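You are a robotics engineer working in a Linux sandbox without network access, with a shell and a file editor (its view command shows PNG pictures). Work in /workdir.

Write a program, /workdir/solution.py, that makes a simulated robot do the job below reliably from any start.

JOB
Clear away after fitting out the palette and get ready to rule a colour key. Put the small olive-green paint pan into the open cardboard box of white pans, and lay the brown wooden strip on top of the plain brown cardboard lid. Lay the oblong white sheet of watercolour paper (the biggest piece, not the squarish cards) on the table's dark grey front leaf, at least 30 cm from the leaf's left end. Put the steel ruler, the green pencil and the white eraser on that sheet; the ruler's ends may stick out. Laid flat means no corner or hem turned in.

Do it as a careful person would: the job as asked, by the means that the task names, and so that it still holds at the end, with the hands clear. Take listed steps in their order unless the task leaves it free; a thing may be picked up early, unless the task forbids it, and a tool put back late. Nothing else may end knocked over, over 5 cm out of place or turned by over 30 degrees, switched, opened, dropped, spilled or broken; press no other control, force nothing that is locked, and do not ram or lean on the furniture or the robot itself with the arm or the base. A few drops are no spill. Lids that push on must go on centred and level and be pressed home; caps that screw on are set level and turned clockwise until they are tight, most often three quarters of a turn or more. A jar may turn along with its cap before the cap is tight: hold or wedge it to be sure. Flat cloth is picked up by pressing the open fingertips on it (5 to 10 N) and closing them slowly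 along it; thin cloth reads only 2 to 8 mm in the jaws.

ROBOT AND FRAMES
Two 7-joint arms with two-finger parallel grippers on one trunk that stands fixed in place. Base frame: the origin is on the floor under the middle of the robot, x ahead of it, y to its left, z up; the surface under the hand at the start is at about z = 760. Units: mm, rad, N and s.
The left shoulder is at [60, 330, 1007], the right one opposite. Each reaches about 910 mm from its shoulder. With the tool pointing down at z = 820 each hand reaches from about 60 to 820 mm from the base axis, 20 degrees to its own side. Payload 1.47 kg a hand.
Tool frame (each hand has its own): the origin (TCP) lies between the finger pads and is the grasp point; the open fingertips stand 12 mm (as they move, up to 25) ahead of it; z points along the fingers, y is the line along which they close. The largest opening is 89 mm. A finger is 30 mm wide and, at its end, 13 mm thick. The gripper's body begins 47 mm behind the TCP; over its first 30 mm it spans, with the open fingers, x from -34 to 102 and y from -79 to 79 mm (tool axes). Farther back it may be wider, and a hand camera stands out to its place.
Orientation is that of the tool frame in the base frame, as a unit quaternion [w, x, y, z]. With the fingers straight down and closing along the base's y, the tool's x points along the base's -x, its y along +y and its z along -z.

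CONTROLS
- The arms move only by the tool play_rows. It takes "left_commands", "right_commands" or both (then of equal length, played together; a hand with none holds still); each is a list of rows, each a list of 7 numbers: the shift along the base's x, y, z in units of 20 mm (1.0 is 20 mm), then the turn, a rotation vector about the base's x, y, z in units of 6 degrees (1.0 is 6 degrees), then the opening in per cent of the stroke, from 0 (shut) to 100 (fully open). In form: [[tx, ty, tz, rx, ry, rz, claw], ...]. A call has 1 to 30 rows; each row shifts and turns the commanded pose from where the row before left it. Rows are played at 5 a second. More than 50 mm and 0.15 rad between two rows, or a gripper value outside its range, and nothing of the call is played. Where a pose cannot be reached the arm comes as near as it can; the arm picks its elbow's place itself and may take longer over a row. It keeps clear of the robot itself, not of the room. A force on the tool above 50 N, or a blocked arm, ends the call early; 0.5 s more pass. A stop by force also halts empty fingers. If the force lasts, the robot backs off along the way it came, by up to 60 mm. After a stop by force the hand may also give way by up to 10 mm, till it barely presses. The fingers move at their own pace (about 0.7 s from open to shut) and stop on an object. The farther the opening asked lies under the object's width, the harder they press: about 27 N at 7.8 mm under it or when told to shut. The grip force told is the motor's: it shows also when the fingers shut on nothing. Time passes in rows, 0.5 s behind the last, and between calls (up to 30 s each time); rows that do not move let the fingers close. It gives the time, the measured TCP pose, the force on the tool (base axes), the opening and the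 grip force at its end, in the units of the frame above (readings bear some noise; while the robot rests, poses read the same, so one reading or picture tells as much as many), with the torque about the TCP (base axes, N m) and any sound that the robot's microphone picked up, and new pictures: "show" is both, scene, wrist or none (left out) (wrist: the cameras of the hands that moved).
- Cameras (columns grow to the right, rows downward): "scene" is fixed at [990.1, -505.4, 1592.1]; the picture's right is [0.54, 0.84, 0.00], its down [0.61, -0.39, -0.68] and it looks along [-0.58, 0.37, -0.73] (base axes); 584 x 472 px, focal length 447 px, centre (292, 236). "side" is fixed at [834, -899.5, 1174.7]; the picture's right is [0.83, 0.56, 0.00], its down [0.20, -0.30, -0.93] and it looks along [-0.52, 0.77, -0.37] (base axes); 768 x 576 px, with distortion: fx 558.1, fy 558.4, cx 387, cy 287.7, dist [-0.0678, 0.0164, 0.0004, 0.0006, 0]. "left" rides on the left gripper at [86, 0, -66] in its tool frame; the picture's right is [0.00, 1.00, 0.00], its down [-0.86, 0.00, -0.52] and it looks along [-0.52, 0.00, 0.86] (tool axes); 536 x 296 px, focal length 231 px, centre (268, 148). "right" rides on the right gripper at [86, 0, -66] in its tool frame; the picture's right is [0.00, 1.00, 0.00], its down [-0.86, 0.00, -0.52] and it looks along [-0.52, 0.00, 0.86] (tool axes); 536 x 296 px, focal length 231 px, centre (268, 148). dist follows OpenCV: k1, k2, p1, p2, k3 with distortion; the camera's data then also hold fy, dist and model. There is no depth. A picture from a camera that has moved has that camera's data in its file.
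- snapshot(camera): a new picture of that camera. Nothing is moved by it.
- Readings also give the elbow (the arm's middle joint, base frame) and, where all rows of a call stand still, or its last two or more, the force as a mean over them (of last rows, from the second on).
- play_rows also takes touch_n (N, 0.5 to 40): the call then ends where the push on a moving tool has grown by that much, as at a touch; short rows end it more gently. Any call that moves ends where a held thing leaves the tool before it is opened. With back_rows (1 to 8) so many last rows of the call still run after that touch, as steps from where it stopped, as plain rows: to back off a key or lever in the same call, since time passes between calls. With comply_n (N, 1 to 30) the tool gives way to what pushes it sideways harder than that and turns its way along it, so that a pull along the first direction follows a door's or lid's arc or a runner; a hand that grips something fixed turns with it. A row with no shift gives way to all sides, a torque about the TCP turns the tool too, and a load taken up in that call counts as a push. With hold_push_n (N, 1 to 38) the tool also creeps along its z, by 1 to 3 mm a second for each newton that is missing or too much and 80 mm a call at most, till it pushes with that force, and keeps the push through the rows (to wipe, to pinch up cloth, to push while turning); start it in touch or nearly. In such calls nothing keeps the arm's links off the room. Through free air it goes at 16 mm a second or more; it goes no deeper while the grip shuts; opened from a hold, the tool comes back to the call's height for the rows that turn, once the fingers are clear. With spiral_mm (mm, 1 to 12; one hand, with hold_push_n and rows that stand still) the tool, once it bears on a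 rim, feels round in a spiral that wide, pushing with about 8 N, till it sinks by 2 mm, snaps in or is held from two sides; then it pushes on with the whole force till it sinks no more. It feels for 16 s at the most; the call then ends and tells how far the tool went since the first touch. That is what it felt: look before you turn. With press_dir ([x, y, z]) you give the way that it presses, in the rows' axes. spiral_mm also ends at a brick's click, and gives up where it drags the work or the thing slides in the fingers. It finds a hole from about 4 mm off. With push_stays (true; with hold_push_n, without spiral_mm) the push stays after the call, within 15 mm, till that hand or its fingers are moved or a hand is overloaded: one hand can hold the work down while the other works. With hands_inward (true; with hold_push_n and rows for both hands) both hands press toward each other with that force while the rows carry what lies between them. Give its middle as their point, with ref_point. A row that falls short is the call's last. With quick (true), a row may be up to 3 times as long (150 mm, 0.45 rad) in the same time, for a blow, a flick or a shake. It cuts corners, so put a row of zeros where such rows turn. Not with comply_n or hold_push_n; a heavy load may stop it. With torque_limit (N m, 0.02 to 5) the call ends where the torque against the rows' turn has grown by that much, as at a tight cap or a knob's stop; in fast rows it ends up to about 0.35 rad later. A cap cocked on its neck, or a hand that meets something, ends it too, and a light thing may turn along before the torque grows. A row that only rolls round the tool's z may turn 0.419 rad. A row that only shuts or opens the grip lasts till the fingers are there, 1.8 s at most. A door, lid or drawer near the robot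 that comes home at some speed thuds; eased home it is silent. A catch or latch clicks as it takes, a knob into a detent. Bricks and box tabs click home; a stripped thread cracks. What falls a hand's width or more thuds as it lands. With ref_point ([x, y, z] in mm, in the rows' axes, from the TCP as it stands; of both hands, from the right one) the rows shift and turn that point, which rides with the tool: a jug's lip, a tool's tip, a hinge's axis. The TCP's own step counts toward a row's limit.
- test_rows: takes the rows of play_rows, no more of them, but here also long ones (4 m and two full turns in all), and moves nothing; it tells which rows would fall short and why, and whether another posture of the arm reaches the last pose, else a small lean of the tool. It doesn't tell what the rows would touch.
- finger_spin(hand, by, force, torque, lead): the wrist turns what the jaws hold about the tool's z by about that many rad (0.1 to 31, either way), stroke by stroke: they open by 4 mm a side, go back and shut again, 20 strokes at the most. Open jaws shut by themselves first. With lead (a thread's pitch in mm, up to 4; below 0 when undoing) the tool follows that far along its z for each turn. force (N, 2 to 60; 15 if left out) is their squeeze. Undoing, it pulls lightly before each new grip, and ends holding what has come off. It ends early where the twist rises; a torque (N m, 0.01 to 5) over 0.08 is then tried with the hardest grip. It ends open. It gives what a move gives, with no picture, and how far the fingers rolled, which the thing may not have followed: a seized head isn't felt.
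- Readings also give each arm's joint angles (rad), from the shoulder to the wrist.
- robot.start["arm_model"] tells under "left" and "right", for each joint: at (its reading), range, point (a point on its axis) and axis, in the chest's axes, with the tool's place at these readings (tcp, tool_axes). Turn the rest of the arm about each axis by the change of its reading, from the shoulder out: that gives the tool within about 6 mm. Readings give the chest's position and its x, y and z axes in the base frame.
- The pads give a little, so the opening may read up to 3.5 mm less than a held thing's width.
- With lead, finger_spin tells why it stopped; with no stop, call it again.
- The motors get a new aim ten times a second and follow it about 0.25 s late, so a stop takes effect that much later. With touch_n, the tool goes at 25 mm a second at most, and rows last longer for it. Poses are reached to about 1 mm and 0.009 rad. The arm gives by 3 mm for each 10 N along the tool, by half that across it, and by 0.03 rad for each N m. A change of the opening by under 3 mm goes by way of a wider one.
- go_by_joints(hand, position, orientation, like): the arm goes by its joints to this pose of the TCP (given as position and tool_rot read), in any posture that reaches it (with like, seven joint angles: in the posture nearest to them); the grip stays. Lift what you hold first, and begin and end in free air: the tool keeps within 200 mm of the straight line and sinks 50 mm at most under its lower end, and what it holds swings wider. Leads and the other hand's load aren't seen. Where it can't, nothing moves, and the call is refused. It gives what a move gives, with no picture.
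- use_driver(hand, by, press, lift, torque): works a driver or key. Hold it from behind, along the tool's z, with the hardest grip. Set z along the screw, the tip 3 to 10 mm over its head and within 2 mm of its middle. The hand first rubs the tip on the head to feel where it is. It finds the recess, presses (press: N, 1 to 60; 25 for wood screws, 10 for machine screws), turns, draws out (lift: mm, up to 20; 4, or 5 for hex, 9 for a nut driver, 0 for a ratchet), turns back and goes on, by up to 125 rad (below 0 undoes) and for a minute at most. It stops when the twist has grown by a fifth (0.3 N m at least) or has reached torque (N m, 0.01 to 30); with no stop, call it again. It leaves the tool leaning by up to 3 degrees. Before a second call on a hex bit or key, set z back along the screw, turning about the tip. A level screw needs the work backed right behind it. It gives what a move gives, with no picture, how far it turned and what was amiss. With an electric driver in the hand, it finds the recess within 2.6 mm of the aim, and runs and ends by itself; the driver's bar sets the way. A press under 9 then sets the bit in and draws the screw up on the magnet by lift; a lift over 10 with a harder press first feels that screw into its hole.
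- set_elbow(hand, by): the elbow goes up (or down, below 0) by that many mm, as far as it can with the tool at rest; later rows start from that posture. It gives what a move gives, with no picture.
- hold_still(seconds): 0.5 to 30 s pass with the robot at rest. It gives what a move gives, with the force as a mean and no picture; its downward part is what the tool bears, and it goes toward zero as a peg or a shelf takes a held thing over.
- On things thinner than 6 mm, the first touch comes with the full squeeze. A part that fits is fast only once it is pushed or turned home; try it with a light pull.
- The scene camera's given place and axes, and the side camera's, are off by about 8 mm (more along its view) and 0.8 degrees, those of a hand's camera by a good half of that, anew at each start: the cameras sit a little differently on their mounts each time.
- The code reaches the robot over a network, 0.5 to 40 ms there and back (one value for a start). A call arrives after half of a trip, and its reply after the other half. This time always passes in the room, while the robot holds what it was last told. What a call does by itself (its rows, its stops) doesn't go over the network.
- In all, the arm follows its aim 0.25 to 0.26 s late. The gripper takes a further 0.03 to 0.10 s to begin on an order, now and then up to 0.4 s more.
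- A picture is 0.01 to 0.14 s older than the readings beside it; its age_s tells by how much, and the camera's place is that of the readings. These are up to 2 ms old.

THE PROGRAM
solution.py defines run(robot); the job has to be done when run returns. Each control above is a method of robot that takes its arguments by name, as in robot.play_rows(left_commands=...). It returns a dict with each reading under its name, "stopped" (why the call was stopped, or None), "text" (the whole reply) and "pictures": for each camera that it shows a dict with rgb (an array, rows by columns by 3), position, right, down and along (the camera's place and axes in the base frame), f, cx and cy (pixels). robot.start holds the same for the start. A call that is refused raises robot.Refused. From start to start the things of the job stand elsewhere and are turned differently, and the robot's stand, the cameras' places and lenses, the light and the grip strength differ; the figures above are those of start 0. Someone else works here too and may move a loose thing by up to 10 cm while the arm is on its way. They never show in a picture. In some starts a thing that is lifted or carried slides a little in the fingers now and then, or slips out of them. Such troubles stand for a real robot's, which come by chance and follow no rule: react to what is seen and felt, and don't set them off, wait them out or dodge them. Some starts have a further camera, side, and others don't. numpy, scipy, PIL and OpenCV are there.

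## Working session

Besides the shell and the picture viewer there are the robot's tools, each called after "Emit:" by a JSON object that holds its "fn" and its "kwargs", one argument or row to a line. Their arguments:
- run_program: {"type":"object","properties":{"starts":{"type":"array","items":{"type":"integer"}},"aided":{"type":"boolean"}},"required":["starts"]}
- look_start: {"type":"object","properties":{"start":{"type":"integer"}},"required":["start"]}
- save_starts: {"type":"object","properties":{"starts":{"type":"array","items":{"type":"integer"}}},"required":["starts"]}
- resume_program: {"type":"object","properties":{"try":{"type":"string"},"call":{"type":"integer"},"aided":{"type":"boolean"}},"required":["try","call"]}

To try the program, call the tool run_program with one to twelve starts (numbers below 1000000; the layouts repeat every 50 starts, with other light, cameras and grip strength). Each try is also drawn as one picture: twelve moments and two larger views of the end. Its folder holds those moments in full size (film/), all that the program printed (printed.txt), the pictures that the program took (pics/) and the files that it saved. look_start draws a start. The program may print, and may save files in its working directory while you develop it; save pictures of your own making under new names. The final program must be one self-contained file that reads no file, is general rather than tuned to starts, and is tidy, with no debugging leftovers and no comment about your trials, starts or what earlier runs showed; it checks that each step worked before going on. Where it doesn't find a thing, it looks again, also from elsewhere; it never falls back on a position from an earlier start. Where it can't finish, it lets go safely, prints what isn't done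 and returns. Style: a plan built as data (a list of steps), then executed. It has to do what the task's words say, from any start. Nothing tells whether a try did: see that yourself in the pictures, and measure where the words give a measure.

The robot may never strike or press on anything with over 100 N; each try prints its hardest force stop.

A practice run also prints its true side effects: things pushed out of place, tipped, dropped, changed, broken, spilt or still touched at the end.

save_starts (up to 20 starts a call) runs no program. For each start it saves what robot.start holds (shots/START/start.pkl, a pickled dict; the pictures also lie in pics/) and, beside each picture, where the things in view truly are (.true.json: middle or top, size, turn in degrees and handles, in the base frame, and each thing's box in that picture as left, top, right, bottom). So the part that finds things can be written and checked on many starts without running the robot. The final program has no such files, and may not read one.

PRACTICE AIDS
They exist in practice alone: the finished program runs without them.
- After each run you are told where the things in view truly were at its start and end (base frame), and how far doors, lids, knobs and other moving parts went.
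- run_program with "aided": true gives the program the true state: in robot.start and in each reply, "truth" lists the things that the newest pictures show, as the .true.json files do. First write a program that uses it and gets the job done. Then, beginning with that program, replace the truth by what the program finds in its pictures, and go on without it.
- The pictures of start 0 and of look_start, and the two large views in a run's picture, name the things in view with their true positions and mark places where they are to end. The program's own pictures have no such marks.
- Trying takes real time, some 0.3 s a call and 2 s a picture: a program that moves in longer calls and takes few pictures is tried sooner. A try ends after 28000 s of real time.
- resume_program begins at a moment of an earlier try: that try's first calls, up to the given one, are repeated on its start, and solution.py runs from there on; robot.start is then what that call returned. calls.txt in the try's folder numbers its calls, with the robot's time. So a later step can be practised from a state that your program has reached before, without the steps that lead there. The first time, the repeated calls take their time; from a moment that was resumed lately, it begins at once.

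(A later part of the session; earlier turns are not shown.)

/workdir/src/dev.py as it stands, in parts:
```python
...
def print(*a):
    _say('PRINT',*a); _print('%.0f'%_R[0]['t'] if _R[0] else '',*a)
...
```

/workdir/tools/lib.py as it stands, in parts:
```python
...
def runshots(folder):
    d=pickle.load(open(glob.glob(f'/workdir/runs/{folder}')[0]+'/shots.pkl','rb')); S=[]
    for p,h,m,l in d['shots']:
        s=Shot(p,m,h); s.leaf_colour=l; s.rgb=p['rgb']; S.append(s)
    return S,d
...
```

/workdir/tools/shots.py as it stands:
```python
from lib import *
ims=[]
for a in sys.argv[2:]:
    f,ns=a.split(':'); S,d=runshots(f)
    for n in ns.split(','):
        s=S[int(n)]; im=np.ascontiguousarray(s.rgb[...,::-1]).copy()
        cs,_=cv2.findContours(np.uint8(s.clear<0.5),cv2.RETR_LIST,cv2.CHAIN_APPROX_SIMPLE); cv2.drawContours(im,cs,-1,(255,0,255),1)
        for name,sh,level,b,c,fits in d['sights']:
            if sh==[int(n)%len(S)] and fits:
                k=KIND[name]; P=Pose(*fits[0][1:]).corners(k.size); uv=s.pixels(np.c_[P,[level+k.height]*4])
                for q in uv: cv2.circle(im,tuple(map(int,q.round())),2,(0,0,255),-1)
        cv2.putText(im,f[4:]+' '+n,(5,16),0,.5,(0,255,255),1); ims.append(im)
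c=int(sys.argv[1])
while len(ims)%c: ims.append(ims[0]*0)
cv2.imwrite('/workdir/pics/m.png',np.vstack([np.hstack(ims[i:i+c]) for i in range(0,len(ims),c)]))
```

Emit:
{"fn": "run_program", "kwargs": {
  "starts": [114,116,117,118,119,120,121,122,123,124,125,126]
}}

```text
start 114: the program ran to its end; ended at 325 s after 206 calls; force stops 0; side effects: none; picture: runs/020_start114/film.png
truly, at the start (base frame, mm): full pan middle [479.0, -231.0, 765.0], turned -17.0 degrees; cardboard box middle [676.0, -169.0, 779.0], turned -104.0 degrees; wooden strip middle [585.0, -50.0, 767.0], turned -90.0 degrees; cardboard box lid middle [690.0, -30.0, 772.0], turned -90.0 degrees; watercolour paper sheet middle [695.0, 250.0, 760.0]; table front leaf top [391.0, -100.0, 760.0], turned -90.0 degrees; steel ruler middle [578.0, 316.0, 761.0], turned -87.0 degrees; pencil middle [471.0, 283.0, 764.0], turned 77.0 degrees; eraser middle [290.0, 255.0, 766.0], turned 123.0 degrees; full pan middle [639.0, -145.0, 789.0], turned -13.0 degrees; half pan middle [629.0, -171.0, 779.0], turned -14.0 degrees; half pan middle [626.0, -190.0, 779.0], turned -14.0 degrees; full pan middle [639.0, -190.0, 789.0], turned -12.0 degrees; full pan middle [636.0, -147.0, 779.0], turned -14.0 degrees; full pan middle [633.0, -195.0, 769.0], turned -105.0 degrees; half pan middle [660.0, -144.0, 789.0], turned -102.0 degrees
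truly, at the end (base frame, mm): full pan middle [688.0, -189.0, 789.0], turned -14.0 degrees; cardboard box middle [676.0, -169.0, 779.0], turned -104.0 degrees; wooden strip middle [692.0, -30.0, 787.0], turned -140.0 degrees; cardboard box lid middle [690.0, -30.0, 772.0], turned -90.0 degrees; watercolour paper sheet middle [391.0, 249.0, 760.0]; table front leaf top [391.0, -100.0, 760.0], turned -90.0 degrees; steel ruler middle [393.0, 248.0, 762.0], turned -90.0 degrees; pencil middle [356.0, 251.0, 764.0], turned 90.0 degrees; eraser middle [432.0, 250.0, 766.0], turned 90.0 degrees; sponge middle [606.0, 527.0, 776.0]; kitchen scale middle [650.0, 650.0, 769.0], turned -90.0 degrees; paint tube middle [700.0, -474.0, 769.0], turned -87.0 degrees
truly, parts that move: kitchen scale tare button slides from 0 (shut) to 2 (open) mm: -0 at the start, -0 to -0 on the way, -0 at the end; mixing flap turns from 0 (shut) to 184 (open) degrees: 184 at the start, 184 to 184 on the way, 184 at the end; paper tin lid turns from 0 (shut) to 150 (open) degrees: -0 at the start, -0 to -0 on the way, -0 at the end
325 All done.

start 116: the program ran to its end; ended at 342 s after 203 calls; force stops 0; side effects: none; picture: runs/020_start116/film.png
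truly, at the start (base frame, mm): full pan middle [401.0, -297.0, 765.0], turned -45.0 degrees; cardboard box middle [749.0, -355.0, 779.0], turned -142.0 degrees; wooden strip middle [787.0, -181.0, 767.0], turned 154.0 degrees; cardboard box lid middle [703.0, -48.0, 772.0], turned 6.0 degrees; watercolour paper sheet middle [795.0, 200.0, 760.0]; table front leaf top [491.0, -150.0, 760.0], turned -90.0 degrees; steel ruler middle [651.0, 219.0, 761.0], turned 86.0 degrees; pencil middle [518.0, -44.0, 764.0], turned -151.0 degrees; eraser middle [572.0, 311.0, 766.0], turned 44.0 degrees; half pan middle [696.0, -341.0, 779.0], turned -52.0 degrees; full pan middle [707.0, -349.0, 789.0], turned -50.0 degrees; half pan middle [711.0, -328.0, 779.0], turned -52.0 degrees; full pan middle [735.0, -314.0, 789.0], turned -51.0 degrees; full pan middle [732.0, -313.0, 779.0], turned -52.0 degrees
truly, at the end (base frame, mm): full pan middle [748.0, -373.0, 789.0], turned -51.0 degrees; cardboard box middle [749.0, -355.0, 779.0], turned -142.0 degrees; wooden strip middle [703.0, -48.0, 787.0], turned 137.0 degrees; cardboard box lid middle [703.0, -48.0, 772.0], turned 6.0 degrees; watercolour paper sheet middle [489.0, 200.0, 760.0]; table front leaf top [491.0, -150.0, 760.0], turned -90.0 degrees; steel ruler middle [488.0, 202.0, 762.0], turned 90.0 degrees; pencil middle [527.0, 198.0, 764.0], turned -90.0 degrees; eraser middle [450.0, 202.0, 766.0], turned 89.0 degrees; sponge middle [706.0, 477.0, 776.0]; half pan middle [696.0, -341.0, 779.0], turned -52.0 degrees; full pan middle [707.0, -349.0, 789.0], turned -50.0 degrees; full pan middle [718.0, -355.0, 779.0], turned -142.0 degrees; full pan middle [722.0, -377.0, 769.0], turned -143.0 degrees; half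 pan middle [711.0, -328.0, 779.0], turned -52.0 degrees; full pan middle [736.0, -382.0, 779.0], turned -142.0 degrees
truly, parts that move: paper tin lid turns from 0 (shut) to 150 (open) degrees: -0 at the start, -0 to -0 on the way, -0 at the end; kitchen scale tare button slides from 0 (shut) to 2 (open) mm: -0 at the start, -0 to -0 on the way, -0 at the end
206 ruler on the sheet: the ruler is no longer where it was seen
342 All done.

start 117: the program ran to its end; ended at 319 s after 193 calls; force stops 0; side effects: none; picture: runs/020_start117/film.png
truly, at the start (base frame, mm): full pan middle [436.0, -18.0, 765.0], turned 61.0 degrees; cardboard box middle [587.0, -218.0, 779.0], turned -111.0 degrees; wooden strip middle [585.0, -50.0, 767.0], turned -90.0 degrees; cardboard box lid middle [676.0, -46.0, 772.0], turned -162.0 degrees; watercolour paper sheet middle [695.0, 250.0, 760.0]; table front leaf top [391.0, -100.0, 760.0], turned -90.0 degrees; steel ruler middle [536.0, 212.0, 762.0], turned 95.0 degrees; pencil middle [362.0, 292.0, 764.0], turned 127.0 degrees; eraser middle [421.0, 47.0, 766.0], turned -13.0 degrees; full pan middle [553.0, -190.0, 789.0], turned -19.0 degrees; half pan middle [540.0, -215.0, 779.0], turned -20.0 degrees; full pan middle [548.0, -235.0, 789.0], turned -18.0 degrees; full pan middle [550.0, -191.0, 779.0], turned -20.0 degrees; half pan middle [573.0, -191.0, 789.0], turned -108.0 degrees; full pan middle [561.0, -234.0, 779.0], turned -110.0 degrees; full pan middle [565.0, -174.0, 769.0], turned -110.0 degrees
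truly, at the end (base frame, mm): full pan middle [597.0, -233.0, 789.0], turned 160.0 degrees; cardboard box middle [587.0, -218.0, 779.0], turned -111.0 degrees; wooden strip middle [676.0, -45.0, 787.0], turned -112.0 degrees; cardboard box lid middle [676.0, -46.0, 772.0], turned -162.0 degrees; watercolour paper sheet middle [392.0, 275.0, 760.0]; table front leaf top [391.0, -100.0, 760.0], turned -90.0 degrees; steel ruler middle [391.0, 273.0, 762.0], turned 89.0 degrees; pencil middle [430.0, 276.0, 764.0], turned 89.0 degrees; eraser middle [352.0, 274.0, 766.0], turned -90.0 degrees; sponge middle [606.0, 527.0, 776.0]; full pan middle [548.0, -235.0, 789.0], turned -18.0 degrees; kitchen scale middle [650.0, 650.0, 769.0], turned -90.0 degrees; full pan middle [561.0, -234.0, 779.0], turned -110.0 degrees; half pan middle [540.0, -215.0, 779.0], turned -20.0 degrees; full pan middle [590.0, -247.0, 779.0], turned -110.0 degrees; full pan middle [608.0, -263.0, 769.0], turned -109.0 degrees
truly, parts that move: kitchen scale tare button slides from 0 (shut) to 2 (open) mm: -0 at the start, -0 to -0 on the way, -0 at the end; mixing flap turns from 0 (shut) to 184 (open) degrees: 184 at the start, 184 to 184 on the way, 184 at the end; paper tin lid turns from 0 (shut) to 150 (open) degrees: -0 at the start, -0 to -0 on the way, -0 at the end
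319 All done.

start 118: the program ran to its end; ended at 377 s after 224 calls; force stops 0; side effects: none; picture: runs/020_start118/film.png
truly, at the start (base frame, mm): full pan middle [498.0, -159.0, 765.0], turned 2.0 degrees; cardboard box middle [804.0, -273.0, 779.0], turned 115.0 degrees; wooden strip middle [672.0, -284.0, 767.0], turned -87.0 degrees; cardboard box lid middle [784.0, -115.0, 772.0], turned -168.0 degrees; watercolour paper sheet middle [795.0, 200.0, 760.0]; table front leaf top [491.0, -150.0, 760.0], turned -90.0 degrees; steel ruler middle [664.0, 241.0, 761.0], turned -75.0 degrees; pencil middle [548.0, 373.0, 764.0], turned -63.0 degrees; eraser middle [457.0, 191.0, 766.0], turned -139.0 degrees
truly, at the end (base frame, mm): full pan middle [776.0, -270.0, 789.0], turned -64.0 degrees; cardboard box middle [804.0, -273.0, 779.0], turned 115.0 degrees; wooden strip middle [783.0, -115.0, 787.0], turned -118.0 degrees; cardboard box lid middle [784.0, -115.0, 772.0], turned -168.0 degrees; watercolour paper sheet middle [492.0, 200.0, 760.0]; table front leaf top [491.0, -150.0, 760.0], turned -90.0 degrees; steel ruler middle [491.0, 200.0, 762.0], turned -89.0 degrees; pencil middle [528.0, 199.0, 764.0], turned -89.0 degrees; eraser middle [451.0, 200.0, 766.0], turned 91.0 degrees; kitchen scale tare button middle [664.0, 545.0, 779.0], slid to -0.0 (shut 0.0, open 2.0); sponge middle [706.0, 477.0, 776.0]
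truly, parts that move: kitchen scale tare button slides from 0 (shut) to 2 (open) mm: -0 at the start, -0 to -0 on the way, -0 at the end; paper tin lid turns from 0 (shut) to 150 (open) degrees: -0 at the start, -0 to -0 on the way, -0 at the end
273 pencil on the sheet: the pencil slipped out of the fingers
334 eraser on the sheet: the eraser slipped out of the fingers
377 All done.

start 119: the program ran to its end; ended at 358 s after 218 calls; force stops 0; side effects: none; picture: runs/020_start119/film.png
truly, at the start (base frame, mm): full pan middle [496.0, -380.0, 765.0], turned 11.0 degrees; cardboard box middle [682.0, -355.0, 779.0], turned -66.0 degrees; wooden strip middle [725.0, -240.0, 767.0], turned 161.0 degrees; cardboard box lid middle [740.0, -130.0, 772.0], turned -90.0 degrees; watercolour paper sheet middle [745.0, 150.0, 760.0]; table front leaf top [441.0, -200.0, 760.0], turned -90.0 degrees; steel ruler middle [610.0, 150.0, 761.0], turned -90.0 degrees; pencil middle [509.0, 310.0, 764.0], turned -89.0 degrees; eraser middle [399.0, 19.0, 766.0], turned -39.0 degrees; full pan middle [638.0, -359.0, 789.0], turned 25.0 degrees; full pan middle [637.0, -362.0, 779.0], turned 24.0 degrees; half pan middle [653.0, -345.0, 789.0], turned -64.0 degrees; full pan middle [668.0, -327.0, 789.0], turned 26.0 degrees; half pan middle [662.0, -344.0, 779.0], turned -66.0 degrees; half pan middle [646.0, -385.0, 779.0], turned 24.0 degrees; half pan middle [686.0, -317.0, 789.0], turned 17.0 degrees
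truly, at the end (base frame, mm): full pan middle [704.0, -362.0, 789.0], turned 24.0 degrees; cardboard box middle [682.0, -355.0, 779.0], turned -66.0 degrees; wooden strip middle [741.0, -130.0, 787.0], turned -148.0 degrees; cardboard box lid middle [740.0, -130.0, 772.0], turned -90.0 degrees; watercolour paper sheet middle [442.0, 224.0, 760.0]; table front leaf top [441.0, -200.0, 760.0], turned -90.0 degrees; steel ruler middle [441.0, 224.0, 762.0], turned -89.0 degrees; pencil middle [478.0, 222.0, 764.0], turned -89.0 degrees; eraser middle [403.0, 223.0, 766.0], turned -90.0 degrees; full pan middle [638.0, -359.0, 789.0], turned 25.0 degrees; half pan middle [646.0, -385.0, 779.0], turned 24.0 degrees; full pan middle [637.0, -362.0, 779.0], turned 24.0 degrees; half pan middle [655.0, -403.0, 779.0], turned 24.0 degrees; sponge middle [656.0, 427.0, 776.0]; full pan middle [665.0, -395.0, 789.0], turned 26.0 degrees; half pan middle [653.0, -345.0, 789.0], turned -64.0 degrees
truly, parts that move: kitchen scale tare button slides from 0 (shut) to 2 (open) mm: -0 at the start, -0 to -0 on the way, -0 at the end; paper tin lid turns from 0 (shut) to 150 (open) degrees: -0 at the start, -0 to -0 on the way, -0 at the end
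137 sheet on the front leaf: the ruler slipped out of the fingers
358 All done.

start 120: the program ran to its end; ended at 331 s after 199 calls; force stops 0; side effects: none; picture: runs/020_start120/film.png
truly, at the start (base frame, mm): full pan middle [351.0, -167.0, 765.0], turned 92.0 degrees; cardboard box middle [646.0, -315.0, 779.0], turned 129.0 degrees; wooden strip middle [612.0, -222.0, 767.0], turned 179.0 degrees; cardboard box lid middle [615.0, -94.0, 772.0], turned 72.0 degrees; watercolour paper sheet middle [695.0, 200.0, 760.0]; table front leaf top [391.0, -150.0, 760.0], turned -90.0 degrees; steel ruler middle [560.0, 200.0, 761.0], turned -90.0 degrees; pencil middle [394.0, 265.0, 764.0], turned 122.0 degrees; eraser middle [330.0, 10.0, 766.0], turned 145.0 degrees; full pan middle [597.0, -310.0, 769.0], turned 130.0 degrees; full pan middle [619.0, -303.0, 779.0], turned 129.0 degrees; full pan middle [652.0, -273.0, 789.0], turned -139.0 degrees; full pan middle [624.0, -288.0, 769.0], turned 128.0 degrees; full pan middle [645.0, -284.0, 779.0], turned 129.0 degrees
truly, at the end (base frame, mm): full pan middle [624.0, -314.0, 789.0], turned 39.0 degrees; cardboard box middle [646.0, -315.0, 779.0], turned 129.0 degrees; wooden strip middle [614.0, -94.0, 787.0], turned -167.0 degrees; cardboard box lid middle [615.0, -94.0, 772.0], turned 72.0 degrees; watercolour paper sheet middle [392.0, 199.0, 760.0]; table front leaf top [391.0, -150.0, 760.0], turned -90.0 degrees; steel ruler middle [392.0, 198.0, 762.0], turned -90.0 degrees; pencil middle [430.0, 201.0, 764.0], turned 90.0 degrees; eraser middle [354.0, 199.0, 766.0], turned 89.0 degrees; kitchen scale tare button middle [564.0, 545.0, 779.0], slid to -0.0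 (shut 0.0, open 2.0); sponge middle [606.0, 477.0, 776.0]; kitchen scale middle [650.0, 600.0, 769.0], turned -90.0 degrees; full pan middle [597.0, -310.0, 769.0], turned 130.0 degrees; full pan middle [644.0, -364.0, 779.0], turned 129.0 degrees; full pan middle [626.0, -346.0, 769.0], turned 131.0 degrees; full pan middle [612.0, -328.0, 769.0], turned 131.0 degrees
truly, parts that move: kitchen scale tare button slides from 0 (shut) to 2 (open) mm: -0 at the start, -0 to -0 on the way, -0 at the end; paper tin lid turns from 0 (shut) to 150 (open) degrees: -0 at the start, -0 to -0 on the way, -0 at the end
331 All done.

start 121: the program ran to its end; ended at 352 s after 210 calls; force stops 0; side effects: none; picture: runs/020_start121/film.png
truly, at the start (base frame, mm): full pan middle [574.0, -239.0, 765.0], turned 17.0 degrees; cardboard box middle [698.0, -289.0, 779.0], turned 21.0 degrees; wooden strip middle [635.0, -150.0, 767.0], turned -90.0 degrees; cardboard box lid middle [731.0, -101.0, 772.0], turned -99.0 degrees; watercolour paper sheet middle [745.0, 150.0, 760.0]; table front leaf top [441.0, -200.0, 760.0], turned -90.0 degrees; steel ruler middle [597.0, 178.0, 761.0], turned 82.0 degrees; pencil middle [430.0, 266.0, 764.0], turned -95.0 degrees; eraser middle [509.0, 249.0, 766.0], turned -1.0 degrees; half pan middle [660.0, -283.0, 789.0], turned 105.0 degrees; full pan middle [652.0, -273.0, 779.0], turned 22.0 degrees; full pan middle [669.0, -302.0, 789.0], turned 114.0 degrees; full pan middle [663.0, -301.0, 779.0], turned 22.0 degrees; full pan middle [676.0, -279.0, 779.0], turned 22.0 degrees; half pan middle [687.0, -317.0, 789.0], turned 23.0 degrees; full pan middle [666.0, -302.0, 769.0], turned 19.0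 degrees
truly, at the end (base frame, mm): full pan middle [704.0, -268.0, 789.0], turned -69.0 degrees; cardboard box middle [698.0, -289.0, 779.0], turned 21.0 degrees; wooden strip middle [730.0, -101.0, 787.0], turned -148.0 degrees; cardboard box lid middle [731.0, -101.0, 772.0], turned -99.0 degrees; watercolour paper sheet middle [453.0, 155.0, 760.0]; table front leaf top [441.0, -200.0, 760.0], turned -90.0 degrees; steel ruler middle [452.0, 155.0, 762.0], turned 106.0 degrees; pencil middle [416.0, 142.0, 764.0], turned -73.0 degrees; eraser middle [489.0, 167.0, 766.0], turned -74.0 degrees; kitchen scale tare button middle [614.0, 495.0, 779.0], slid to -0.0 (shut 0.0, open 2.0); sponge middle [656.0, 427.0, 776.0]; kitchen scale middle [700.0, 550.0, 769.0], turned -90.0 degrees; full pan middle [663.0, -301.0, 779.0], turned 22.0 degrees; full pan middle [669.0, -302.0, 789.0], turned 114.0 degrees; half pan middle [660.0, -283.0, 789.0], turned 105.0 degrees; full pan middle [680.0, -335.0, 769.0], turned 22.0 degrees
truly, parts that move: kitchen scale tare button slides from 0 (shut) to 2 (open) mm: -0 at the start, -0 to -0 on the way, -0 at the end; paper tin lid turns from 0 (shut) to 150 (open) degrees: -0 at the start, -0 to -0 on the way, -0 at the end
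352 All done.

start 122: the program ran to its end; ended at 430 s after 266 calls; force stops 0; side effects: none; picture: runs/020_start122/film.png
truly, at the start (base frame, mm): full pan middle [488.0, -362.0, 765.0], turned 68.0 degrees; cardboard box middle [689.0, -368.0, 779.0], turned -46.0 degrees; wooden strip middle [635.0, -100.0, 767.0], turned -90.0 degrees; cardboard box lid middle [721.0, -120.0, 772.0], turned 10.0 degrees; watercolour paper sheet middle [745.0, 200.0, 760.0]; table front leaf top [441.0, -150.0, 760.0], turned -90.0 degrees; steel ruler middle [658.0, 322.0, 761.0], turned -179.0 degrees; pencil middle [480.0, 55.0, 764.0], turned 37.0 degrees; eraser middle [391.0, 410.0, 766.0], turned -131.0 degrees; half pan middle [680.0, -331.0, 789.0], turned 37.0 degrees; full pan middle [666.0, -347.0, 789.0], turned 46.0 degrees; full pan middle [686.0, -319.0, 779.0], turned -46.0 degrees; half pan middle [659.0, -369.0, 789.0], turned -44.0 degrees; full pan middle [639.0, -369.0, 769.0], turned -45.0 degrees; full pan middle [649.0, -387.0, 789.0], turned 45.0 degrees; half pan middle [666.0, -364.0, 779.0], turned -46.0 degrees
truly, at the end (base frame, mm): full pan middle [709.0, -370.0, 789.0], turned 43.0 degrees; cardboard box middle [689.0, -368.0, 779.0], turned -46.0 degrees; wooden strip middle [722.0, -121.0, 787.0], turned -120.0 degrees; cardboard box lid middle [721.0, -120.0, 772.0], turned 10.0 degrees; watercolour paper sheet middle [465.0, 194.0, 760.0]; table front leaf top [441.0, -150.0, 760.0], turned -90.0 degrees; steel ruler middle [464.0, 192.0, 762.0], turned 103.0 degrees; pencil middle [502.0, 200.0, 764.0], turned -78.0 degrees; eraser middle [428.0, 186.0, 766.0], turned 103.0 degrees; kitchen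 scale tare button middle [614.0, 545.0, 779.0], slid to -0.0 (shut 0.0, open 2.0); sponge middle [656.0, 477.0, 776.0]; full pan middle [649.0, -387.0, 789.0], turned 45.0 degrees; full pan middle [649.0, -390.0, 779.0], turned 44.0 degrees; full pan middle [639.0, -369.0, 769.0], turned -45.0 degrees; half pan middle [666.0, -409.0, 779.0], turned 44.0 degrees; half pan middle [659.0, -369.0, 789.0], turned -44.0 degrees
truly, parts that move: kitchen scale tare button slides from 0 (shut) to 2 (open) mm: -0 at the start, -0 to -0 on the way, -0 at the end; paper tin lid turns from 0 (shut) to 150 (open) degrees: -0 at the start, -0 to -0 on the way, -0 at the end
194 ruler on the sheet: the ruler slipped out of the fingers
214 ruler on the sheet: the ruler slipped out of the fingers
241 ruler on the sheet: the sheet is no longer where it was seen
298 ruler on the sheet: the ruler slipped out of the fingers
430 All done.

start 123: the program ran to its end; ended at 477 s after 278 calls; force stops 0; side effects: none; picture: runs/020_start123/film.png
truly, at the start (base frame, mm): full pan middle [504.0, -422.0, 765.0], turned 145.0 degrees; cardboard box middle [634.0, -337.0, 779.0], turned 147.0 degrees; wooden strip middle [586.0, -73.0, 767.0], turned -67.0 degrees; cardboard box lid middle [692.0, -119.0, 772.0], turned -90.0 degrees; watercolour paper sheet middle [695.0, 200.0, 760.0]; table front leaf top [391.0, -150.0, 760.0], turned -90.0 degrees; steel ruler middle [590.0, 253.0, 761.0], turned 87.0 degrees; pencil middle [344.0, 271.0, 764.0], turned -50.0 degrees; eraser middle [386.0, 64.0, 766.0], turned -137.0 degrees; full pan middle [626.0, -295.0, 789.0], turned -120.0 degrees; full pan middle [605.0, -334.0, 779.0], turned 148.0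 degrees; full pan middle [586.0, -348.0, 769.0], turned 148.0 degrees; full pan middle [624.0, -308.0, 779.0], turned 148.0 degrees; half pan middle [630.0, -283.0, 779.0], turned -122.0 degrees; full pan middle [623.0, -350.0, 779.0], turned 148.0 degrees; half pan middle [647.0, -292.0, 779.0], turned -122.0 degrees
truly, at the end (base frame, mm): full pan middle [615.0, -343.0, 789.0], turned 58.0 degrees; cardboard box middle [634.0, -337.0, 779.0], turned 147.0 degrees; wooden strip middle [693.0, -121.0, 787.0], turned -40.0 degrees; cardboard box lid middle [692.0, -119.0, 772.0], turned -90.0 degrees; watercolour paper sheet middle [392.0, 203.0, 760.0]; table front leaf top [391.0, -150.0, 760.0], turned -90.0 degrees; steel ruler middle [392.0, 202.0, 762.0], turned 90.0 degrees; pencil middle [355.0, 205.0, 764.0], turned 90.0 degrees; eraser middle [433.0, 180.0, 766.0], turned 91.0 degrees; sponge middle [606.0, 477.0, 776.0]; full pan middle [586.0, -348.0, 769.0], turned 148.0 degrees; full pan middle [606.0, -361.0, 769.0], turned 149.0 degrees; full pan middle [605.0, -334.0, 779.0], turned 148.0 degrees; full pan middle [625.0, -373.0, 769.0], turned 149.0 degrees; full pan middle [623.0, -350.0, 779.0], turned 148.0 degrees; full pan middle [648.0, -384.0, 779.0], turned 148.0 degrees
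truly, parts that move: kitchen scale tare button slides from 0 (shut) to 2 (open) mm: -0 at the start, -0 to -0 on the way, -0 at the end; paper tin lid turns from 0 (shut) to 150 (open) degrees: -0 at the start, -0 to -0 on the way, -0 at the end
139 sheet on the front leaf: the ruler slipped out of the fingers
172 sheet on the front leaf: the ruler slipped out of the fingers
477 All done.

start 124: the program ran to its end; ended at 472 s after 277 calls; force stops 0; side effects: none; picture: runs/020_start124/film.png
truly, at the start (base frame, mm): full pan middle [555.0, -386.0, 765.0], turned -169.0 degrees; cardboard box middle [648.0, -292.0, 779.0], turned 100.0 degrees; wooden strip middle [620.0, -72.0, 767.0], turned 55.0 degrees; cardboard box lid middle [741.0, -58.0, 772.0], turned -85.0 degrees; watercolour paper sheet middle [745.0, 200.0, 760.0]; table front leaf top [441.0, -150.0, 760.0], turned -90.0 degrees; steel ruler middle [598.0, 205.0, 761.0], turned -85.0 degrees; pencil middle [385.0, -23.0, 764.0], turned 138.0 degrees; eraser middle [416.0, 203.0, 766.0], turned -177.0 degrees; full pan middle [607.0, -264.0, 769.0], turned 101.0 degrees; full pan middle [612.0, -287.0, 769.0], turned 101.0 degrees; full pan middle [630.0, -269.0, 779.0], turned 100.0 degrees; full pan middle [631.0, -293.0, 779.0], turned 100.0 degrees; full pan middle [615.0, -309.0, 769.0], turned 102.0 degrees; half pan middle [634.0, -328.0, 789.0], turned -177.0 degrees; full pan middle [623.0, -334.0, 779.0], turned 100.0 degrees
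truly, at the end (base frame, mm): full pan middle [628.0, -280.0, 789.0], turned -170.0 degrees; cardboard box middle [648.0, -292.0, 779.0], turned 100.0 degrees; wooden strip middle [742.0, -58.0, 787.0], turned 36.0 degrees; cardboard box lid middle [741.0, -58.0, 772.0], turned -85.0 degrees; watercolour paper sheet middle [443.0, 199.0, 760.0]; table front leaf top [441.0, -150.0, 760.0], turned -90.0 degrees; steel ruler middle [442.0, 199.0, 762.0], turned -91.0 degrees; pencil middle [480.0, 200.0, 764.0], turned 89.0 degrees; eraser middle [404.0, 200.0, 766.0], turned -91.0 degrees; sponge middle [656.0, 477.0, 776.0]; full pan middle [623.0, -334.0, 779.0], turned 100.0 degrees; half pan middle [634.0, -328.0, 789.0], turned -177.0 degrees; full pan middle [634.0, -312.0, 779.0], turned 100.0 degrees; full pan middle [655.0, -323.0, 789.0], turned -168.0 degrees; full pan middle [631.0, -293.0, 779.0], turned 100.0 degrees; kitchen scale middle [700.0, 600.0, 769.0], turned -90.0 degrees
truly, parts that move: kitchen scale tare button slides from 0 (shut) to 2 (open) mm: -0 at the start, -0 to -0 on the way, -0 at the end; paper tin lid turns from 0 (shut) to 150 (open) degrees: -0 at the start, -0 to -0 on the way, -0 at the end
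164 sheet on the front leaf: the eraser slipped out of the fingers
208 sheet on the front leaf: the eraser slipped out of the fingers
472 All done.

start 125: the program ran to its end; ended at 370 s after 218 calls; force stops 0; side effects: none; picture: runs/020_start125/film.png
truly, at the start (base frame, mm): full pan middle [444.0, -163.0, 765.0], turned 62.0 degrees; cardboard box middle [626.0, -382.0, 779.0], turned -143.0 degrees; wooden strip middle [567.0, -165.0, 767.0], turned 55.0 degrees; cardboard box lid middle [674.0, -99.0, 772.0], turned 0.0 degrees; watercolour paper sheet middle [695.0, 200.0, 760.0]; table front leaf top [391.0, -150.0, 760.0], turned -90.0 degrees; steel ruler middle [576.0, 257.0, 761.0], turned -96.0 degrees; pencil middle [296.0, 275.0, 764.0], turned 63.0 degrees; eraser middle [501.0, 100.0, 766.0], turned 104.0 degrees; full pan middle [612.0, -340.0, 789.0], turned -52.0 degrees; half pan middle [588.0, -354.0, 779.0], turned -53.0 degrees; full pan middle [609.0, -340.0, 779.0], turned -53.0 degrees; full pan middle [584.0, -375.0, 789.0], turned -51.0 degrees; half pan middle [629.0, -352.0, 789.0], turned -141.0 degrees; full pan middle [577.0, -375.0, 769.0], turned -144.0 degrees; full pan middle [596.0, -360.0, 769.0], turned -145.0 degrees
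truly, at the end (base frame, mm): full pan middle [626.0, -400.0, 789.0], turned 127.0 degrees; cardboard box middle [626.0, -382.0, 779.0], turned -143.0 degrees; wooden strip middle [672.0, -101.0, 787.0], turned 50.0 degrees; cardboard box lid middle [674.0, -99.0, 772.0], turned 0.0 degrees; watercolour paper sheet middle [392.0, 200.0, 760.0]; table front leaf top [391.0, -150.0, 760.0], turned -90.0 degrees; steel ruler middle [390.0, 199.0, 762.0], turned -90.0 degrees; pencil middle [431.0, 204.0, 764.0], turned 90.0 degrees; eraser middle [360.0, 184.0, 766.0], turned 96.0 degrees; kitchen scale tare button middle [564.0, 545.0, 779.0], slid to -0.0 (shut 0.0, open 2.0); sponge middle [606.0, 477.0, 776.0]; full pan middle [584.0, -375.0, 789.0], turned -51.0 degrees; full pan middle [577.0, -375.0, 769.0], turned -144.0 degrees; full pan middle [595.0, -382.0, 779.0], turned -143.0 degrees; full pan middle [598.0, -403.0, 769.0], turned -144.0 degrees; full pan middle [613.0, -409.0, 779.0], turned -143.0 degrees
truly, parts that move: kitchen scale tare button slides from 0 (shut) to 2 (open) mm: -0 at the start, -0 to -0 on the way, -0 at the end; paper tin lid turns from 0 (shut) to 150 (open) degrees: -0 at the start, -0 to -0 on the way, -0 at the end
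74 olive pan in the box of pans: the olive pan slipped out of the fingers
326 eraser on the sheet: the eraser slipped out of the fingers
370 All done.

start 126: the program ran to its end; ended at 371 s after 224 calls; force stops 0; side effects: none; picture: runs/020_start126/film.png
truly, at the start (base frame, mm): full pan middle [464.0, -595.0, 765.0], turned -116.0 degrees; cardboard box middle [646.0, -399.0, 779.0], turned 153.0 degrees; wooden strip middle [576.0, -209.0, 767.0], turned 174.0 degrees; cardboard box lid middle [628.0, -100.0, 772.0], turned -56.0 degrees; watercolour paper sheet middle [695.0, 150.0, 760.0]; table front leaf top [391.0, -200.0, 760.0], turned -90.0 degrees; steel ruler middle [544.0, 215.0, 761.0], turned -70.0 degrees; pencil middle [322.0, 362.0, 764.0], turned -48.0 degrees; eraser middle [400.0, 97.0, 766.0], turned 149.0 degrees; full pan middle [633.0, -358.0, 789.0], turned -114.0 degrees; half pan middle [636.0, -346.0, 779.0], turned -116.0 degrees; full pan middle [616.0, -399.0, 779.0], turned 154.0 degrees; full pan middle [599.0, -415.0, 769.0], turned 155.0 degrees; full pan middle [633.0, -372.0, 779.0], turned 154.0 degrees; full pan middle [615.0, -384.0, 769.0], turned 152.0 degrees; half pan middle [654.0, -353.0, 779.0], turned -116.0 degrees
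truly, at the end (base frame, mm): full pan middle [629.0, -406.0, 789.0], turned -115.0 degrees; cardboard box middle [646.0, -399.0, 779.0], turned 153.0 degrees; wooden strip middle [629.0, -99.0, 787.0], turned 174.0 degrees; cardboard box lid middle [628.0, -100.0, 772.0], turned -56.0 degrees; watercolour paper sheet middle [392.0, 150.0, 760.0]; table front leaf top [391.0, -200.0, 760.0], turned -90.0 degrees; steel ruler middle [391.0, 149.0, 762.0], turned -90.0 degrees; pencil middle [430.0, 149.0, 764.0], turned -89.0 degrees; eraser middle [355.0, 149.0, 766.0], turned 91.0 degrees; sponge middle [606.0, 427.0, 776.0]; full pan middle [599.0, -415.0, 769.0], turned 155.0 degrees; full pan middle [616.0, -399.0, 779.0], turned 154.0 degrees; full pan middle [620.0, -426.0, 769.0], turned 155.0 degrees; full pan middle [636.0, -413.0, 779.0], turned 154.0 degrees; full pan middle [615.0, -384.0, 769.0], turned 152.0 degrees; full pan middle [640.0, -436.0, 769.0], turned 155.0 degrees
truly, parts that move: kitchen scale tare button slides from 0 (shut) to 2 (open) mm: -0 at the start, -0 to -0 on the way, -0 at the end; paper tin lid turns from 0 (shut) to 150 (open) degrees: -0 at the start, -0 to -0 on the way, -0 at the end
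156 sheet on the front leaf: the pencil is no longer where it was seen
371 All done.
```

```bash
cd /workdir; grep UNREACHED runs/020_*/log.txt | cut -c1-150; for s in 121 122; do echo $s; grep "sight sheet\|transfer\|PRINT\|hold_push" runs/020_start$s/log.txt | awk '{ if ($2=="sight") print $1,$3,$4,$6,$7,$8; else if ($2=="transfer") print $1,$2,$3; else print substr($0,1,110)}' | tr '\n' ';' ; echo; done; python3 - <<'E'
import sys; sys.path.insert(0,'tools')
from lib import *
for s in (121,122,125):
    S,d=runshots(f'020_start{s}'); print(s,[x[1][0] for x in d['sights'] if x[0]=='sheet'][-1],[x[1][0] for x in d['sights'] if x[0]=='olive pan'][-1])
E
```

```text
runs/020_start114/log.txt: 227.2 UNREACHED left [347.5 549.7 877.2 h12 l27] [352.1 371.3 902.1 h23 l27]
runs/020_start123/log.txt: 337.8 UNREACHED left [295.0 535.2 877.2 h-36 l27] [335.8 280.7 911.4 h8 l27]
121
sight sheet #9 3.8s 0.59(744.4 150.8 92.0° z760) 0.37(724.5 561.6 90.4° z760);56.6 transfer olive;86.1 transfer wooden;116.2 sheet #23 0.78(744.7 150.8 91.8°;123.9 transfer ruler;150.0 transfer pencil;172.6 transfer eraser;200.7 sheet #33 0.67(744.4 150.2 91.9°; 216.2     play l 33 {'hold_push_n': 5, 'press_dir': [0, 0, -1]} [441.3 149.7 782.3 h-0 l11] o70.4/70 ff1 fz5.;219.2 sheet #35 0.83(451.9 155.3 106.4°;219.2 sheet #35 0.83(452.2 155.3 106.9°;222.8 transfer ruler;246.2 sheet #39 0.67(452.1 155.5 106.6°;251.0 sheet #41 0.64(452.0 155.4 106.9°;254.1 transfer pencil;278.7 sheet #46 0.61(451.7 155.8 106.4°;285.4 sheet #49 0.63(452.0 155.1 106.3°;288.4 transfer eraser;315.4 sheet #55 0.66(451.7 155.6 106.3°;333.9 sheet #59 0.66(451.7 156.6 106.6°;333.9 sheet #59 0.66(451.7 156.6 106.6°;339.2 sheet #61 0.61(451.7 155.3 106.4°;345.8 sheet #64 0.66(451.4 155.8 106.4°; 351.8 PRINT All done.;
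122
sight sheet #9 3.8s 0.82(745.0 199.1 91.9° z760) 0.27(749.2 613.4 86.7° z760);57.3 transfer olive;83.5 transfer wooden;113.5 sheet #23 0.80(745.0 199.4 92.0°;123.3 transfer pencil;157.0 sheet #29 0.80(745.0 199.5 91.9°; 171.9     play l 33 {'hold_push_n': 5, 'press_dir': [0, 0, -1]} [442.1 198.7 782.2 h0 l12] o70.4/70 ff1 fz4.4;175.0 sheet #31 0.86(441.4 198.8 90.1°;175.0 sheet #31 0.86(441.2 198.9 90.1°;178.3 transfer ruler; 193.7 PRINT ruler on the sheet: the ruler slipped out of the fingers;196.0 sheet #34 0.86(441.6 199.0 90.1°;198.4 transfer ruler; 214.3 PRINT ruler on the sheet: the ruler slipped out of the fingers;216.8 sheet #37 0.81(442.1 199.9 90.0°;219.1 transfer ruler; 241.1 PRINT ruler on the sheet: the sheet is no longer where it was seen;256.0 sheet #43 0.81(454.9 191.4 100.6°;280.5 sheet #49 0.81(455.0 191.9 99.9°;282.9 transfer ruler; 297.9 PRINT ruler on the sheet: the ruler slipped out of the fingers;300.0 sheet #52 0.66(464.1 192.9 104.6°;302.1 transfer ruler;323.1 sheet #56 0.62(464.5 193.8 102.7°;327.8 sheet #58 0.62(464.3 193.5 102.6°;330.6 transfer pencil;354.5 sheet #63 0.61(464.1 193.7 102.9°;360.8 sheet #66 0.61(464.1 193.7 102.8°;363.8 transfer eraser;393.1 sheet #72 0.60(464.5 193.0 102.9°;412.0 sheet #76 0.60(464.2 193.5 102.8°;412.0 sheet #76 0.59(464.5 193.2 103.0°;417.1 sheet #78 0.60(464.3 192.9 102.9°;423.3 sheet #81 0.60(464.3 193.6 102.7°; 429.8 PRINT All done.;
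121 64 57
122 81 74
125 69 62
```

```bash
cd /workdir; awk '$1>200 && $1<224' runs/020_start121/log.txt | cut -c1-150; echo; awk '$1>216 && $1<300' runs/020_start122/log.txt | grep -v "sight\|play l [13] " | cut -c1-150; python3 tools/shots.py 3 020_start121:33,34,35 020_start122:40,43,52
```

```text
 200.7 sight sheet #33 0.7s 0.67(744.4 150.2 91.9° z760) 0.67(744.4 150.2 91.9° z760)
 200.7   outline sheet #33 n 64 0.73
 203.4     play l 7  [743.7 147.9 825.3 h2 l11] o69.7/70 ff0 fz0.4 
 203.4   outline sheet #34 n 47 0.74
 206.2     play l 11 {'touch_n': 3.0} [745.4 152.2 789.2 h2 l11] o69.7/70 ff0 fz-0.4 
 208.5     play l 11 {'touch_n': 3.0} [745.2 149.8 782.4 h2 l11] o69.7/70 ff0 fz0.0 stopped in row 9 (left hand): the force on the tool changed by as 
 208.5   touch 1.1
 216.2     play l 33 {'hold_push_n': 5, 'press_dir': [0, 0, -1]} [441.3 149.7 782.3 h-0 l11] o70.4/70 ff1 fz5.2 
 217.5     play l 4  [439.9 149.7 832.9 h0 l11] o69.7/70 ff0 fz-0.9 
 219.2 sight sheet #35 0.5s 0.83(451.9 155.3 106.4° z760) 0.83(452.0 155.3 106.4° z760)
 219.2   outline sheet #35 n 64 0.82
 219.2 sight sheet #35 0.4s 0.83(452.2 155.3 106.9° z760) 0.83(452.2 155.3 106.9° z760)
 219.2   outline sheet #35 n 64 0.82
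 222.8 sight ruler #36 0.6s 0.67(499.4 457.8 90.5° z760) 0.66(499.5 457.9 90.5° z760)
 222.8   outline ruler #36 n 64 0.74
 222.8 transfer ruler left open 44 off 0 [499.4 457.8 786.7 h-90 l15] [452.2 155.3 787.2 h-73 l15] (452.2 155.3 106.9° z760) 0.0s

 216.8   outline sheet #37 n 64 0.81
 219.1   outline ruler #38 n 64 0.76
 219.1 transfer ruler left open 44 off 0 [532.0 250.4 786.7 h-51 l15] [442.1 199.9 787.2 h-90 l15] (442.1 199.9 90.0° z760) 0.0s
 222.1     play l 8  [531.9 249.2 812.2 h-51 l15] o43.7/44 ff0 fz-0.1 
 222.1   outline ruler #39 n 22 0.69
 223.9     play l 6 {'touch_n': 3.0} [531.9 250.8 793.5 h-51 l15] o43.7/44 ff0 fz1.1 
 225.7     play l 10 {'touch_n': 3.0} [532.1 250.8 787.7 h-51 l15] o43.7/44 ff0 fz0.8 stopped in row 6 (left hand): the force on the tool changed by a
 225.7   touch 1.0
 230.4     play l 11  [442.4 199.8 834.1 h-90 l15] o29.9/22 ff12 fz-0.3 
 230.4   outline sheet #40 n 27 0.19
 233.0     play l 10  [531.8 249.7 836.0 h-51 l15] o29.9/22 ff12 fz-1.2 
 236.0     play l 12 {'touch_n': 3.0} [531.4 251.0 794.0 h-51 l15] o29.9/22 ff12 fz-0.9 
 237.7     play l 11 {'touch_n': 3.0} [533.1 250.6 788.8 h-51 l15] o29.9/22 ff12 fz-0.5 stopped in row 6 (left hand): the force on the tool changed by
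 237.7   touch 2.1
 241.1     play l 4  [532.4 249.6 836.7 h-51 l14] o36.8/37 ff0 fz0.6 
 241.1 PRINT ruler on the sheet: the sheet is no longer where it was seen
 243.8     play l 11  [380.9 501.8 1017.1 h0 l10] o36.8/37 ff0 fz-0.1 
 246.5   outline box of pans #41 n 64 0.73
 249.5   outline cardboard lid #42 n 64 0.82
 256.0   outline sheet #43 n 64 0.80
 258.3   outline ruler #44 n 64 0.75
 261.7   outline pencil #45 n 64 0.81
 264.6   outline wooden strip #46 n 64 0.77
 269.2   outline eraser #47 n 64 0.85
 275.0   outline olive pan #48 n 64 0.72
 275.0 level 784.0
 280.5   outline sheet #49 n 64 0.80
 282.9   outline ruler #50 n 64 0.76
 282.9 transfer ruler left open 44 off 0 [532.0 250.0 786.7 h-52 l15] [455.0 191.9 787.2 h-80 l15] (455.0 191.9 99.9° z760) 0.0s
 286.1     play l 9  [533.3 249.6 809.5 h-52 l15] o43.9/44 ff0 fz0.6 
 286.1   outline ruler #51 n 22 0.71
 287.9     play l 6 {'touch_n': 3.0} [532.2 250.0 793.9 h-52 l15] o43.9/44 ff0 fz0.5 
 289.9     play l 11 {'touch_n': 3.0} [532.2 250.5 787.0 h-52 l15] o43.9/44 ff0 fz-0.2 stopped in row 8 (left hand): the force on the tool changed by 
 289.9   touch 0.3
 294.7     play l 9  [453.7 193.5 833.8 h-80 l15] o21.8/22 ff0 fz1.0 stopped in row 9 (left hand): the held thing left the tool; the commanded pose is
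 297.9 PRINT ruler on the sheet: the ruler slipped out of the fingers
```

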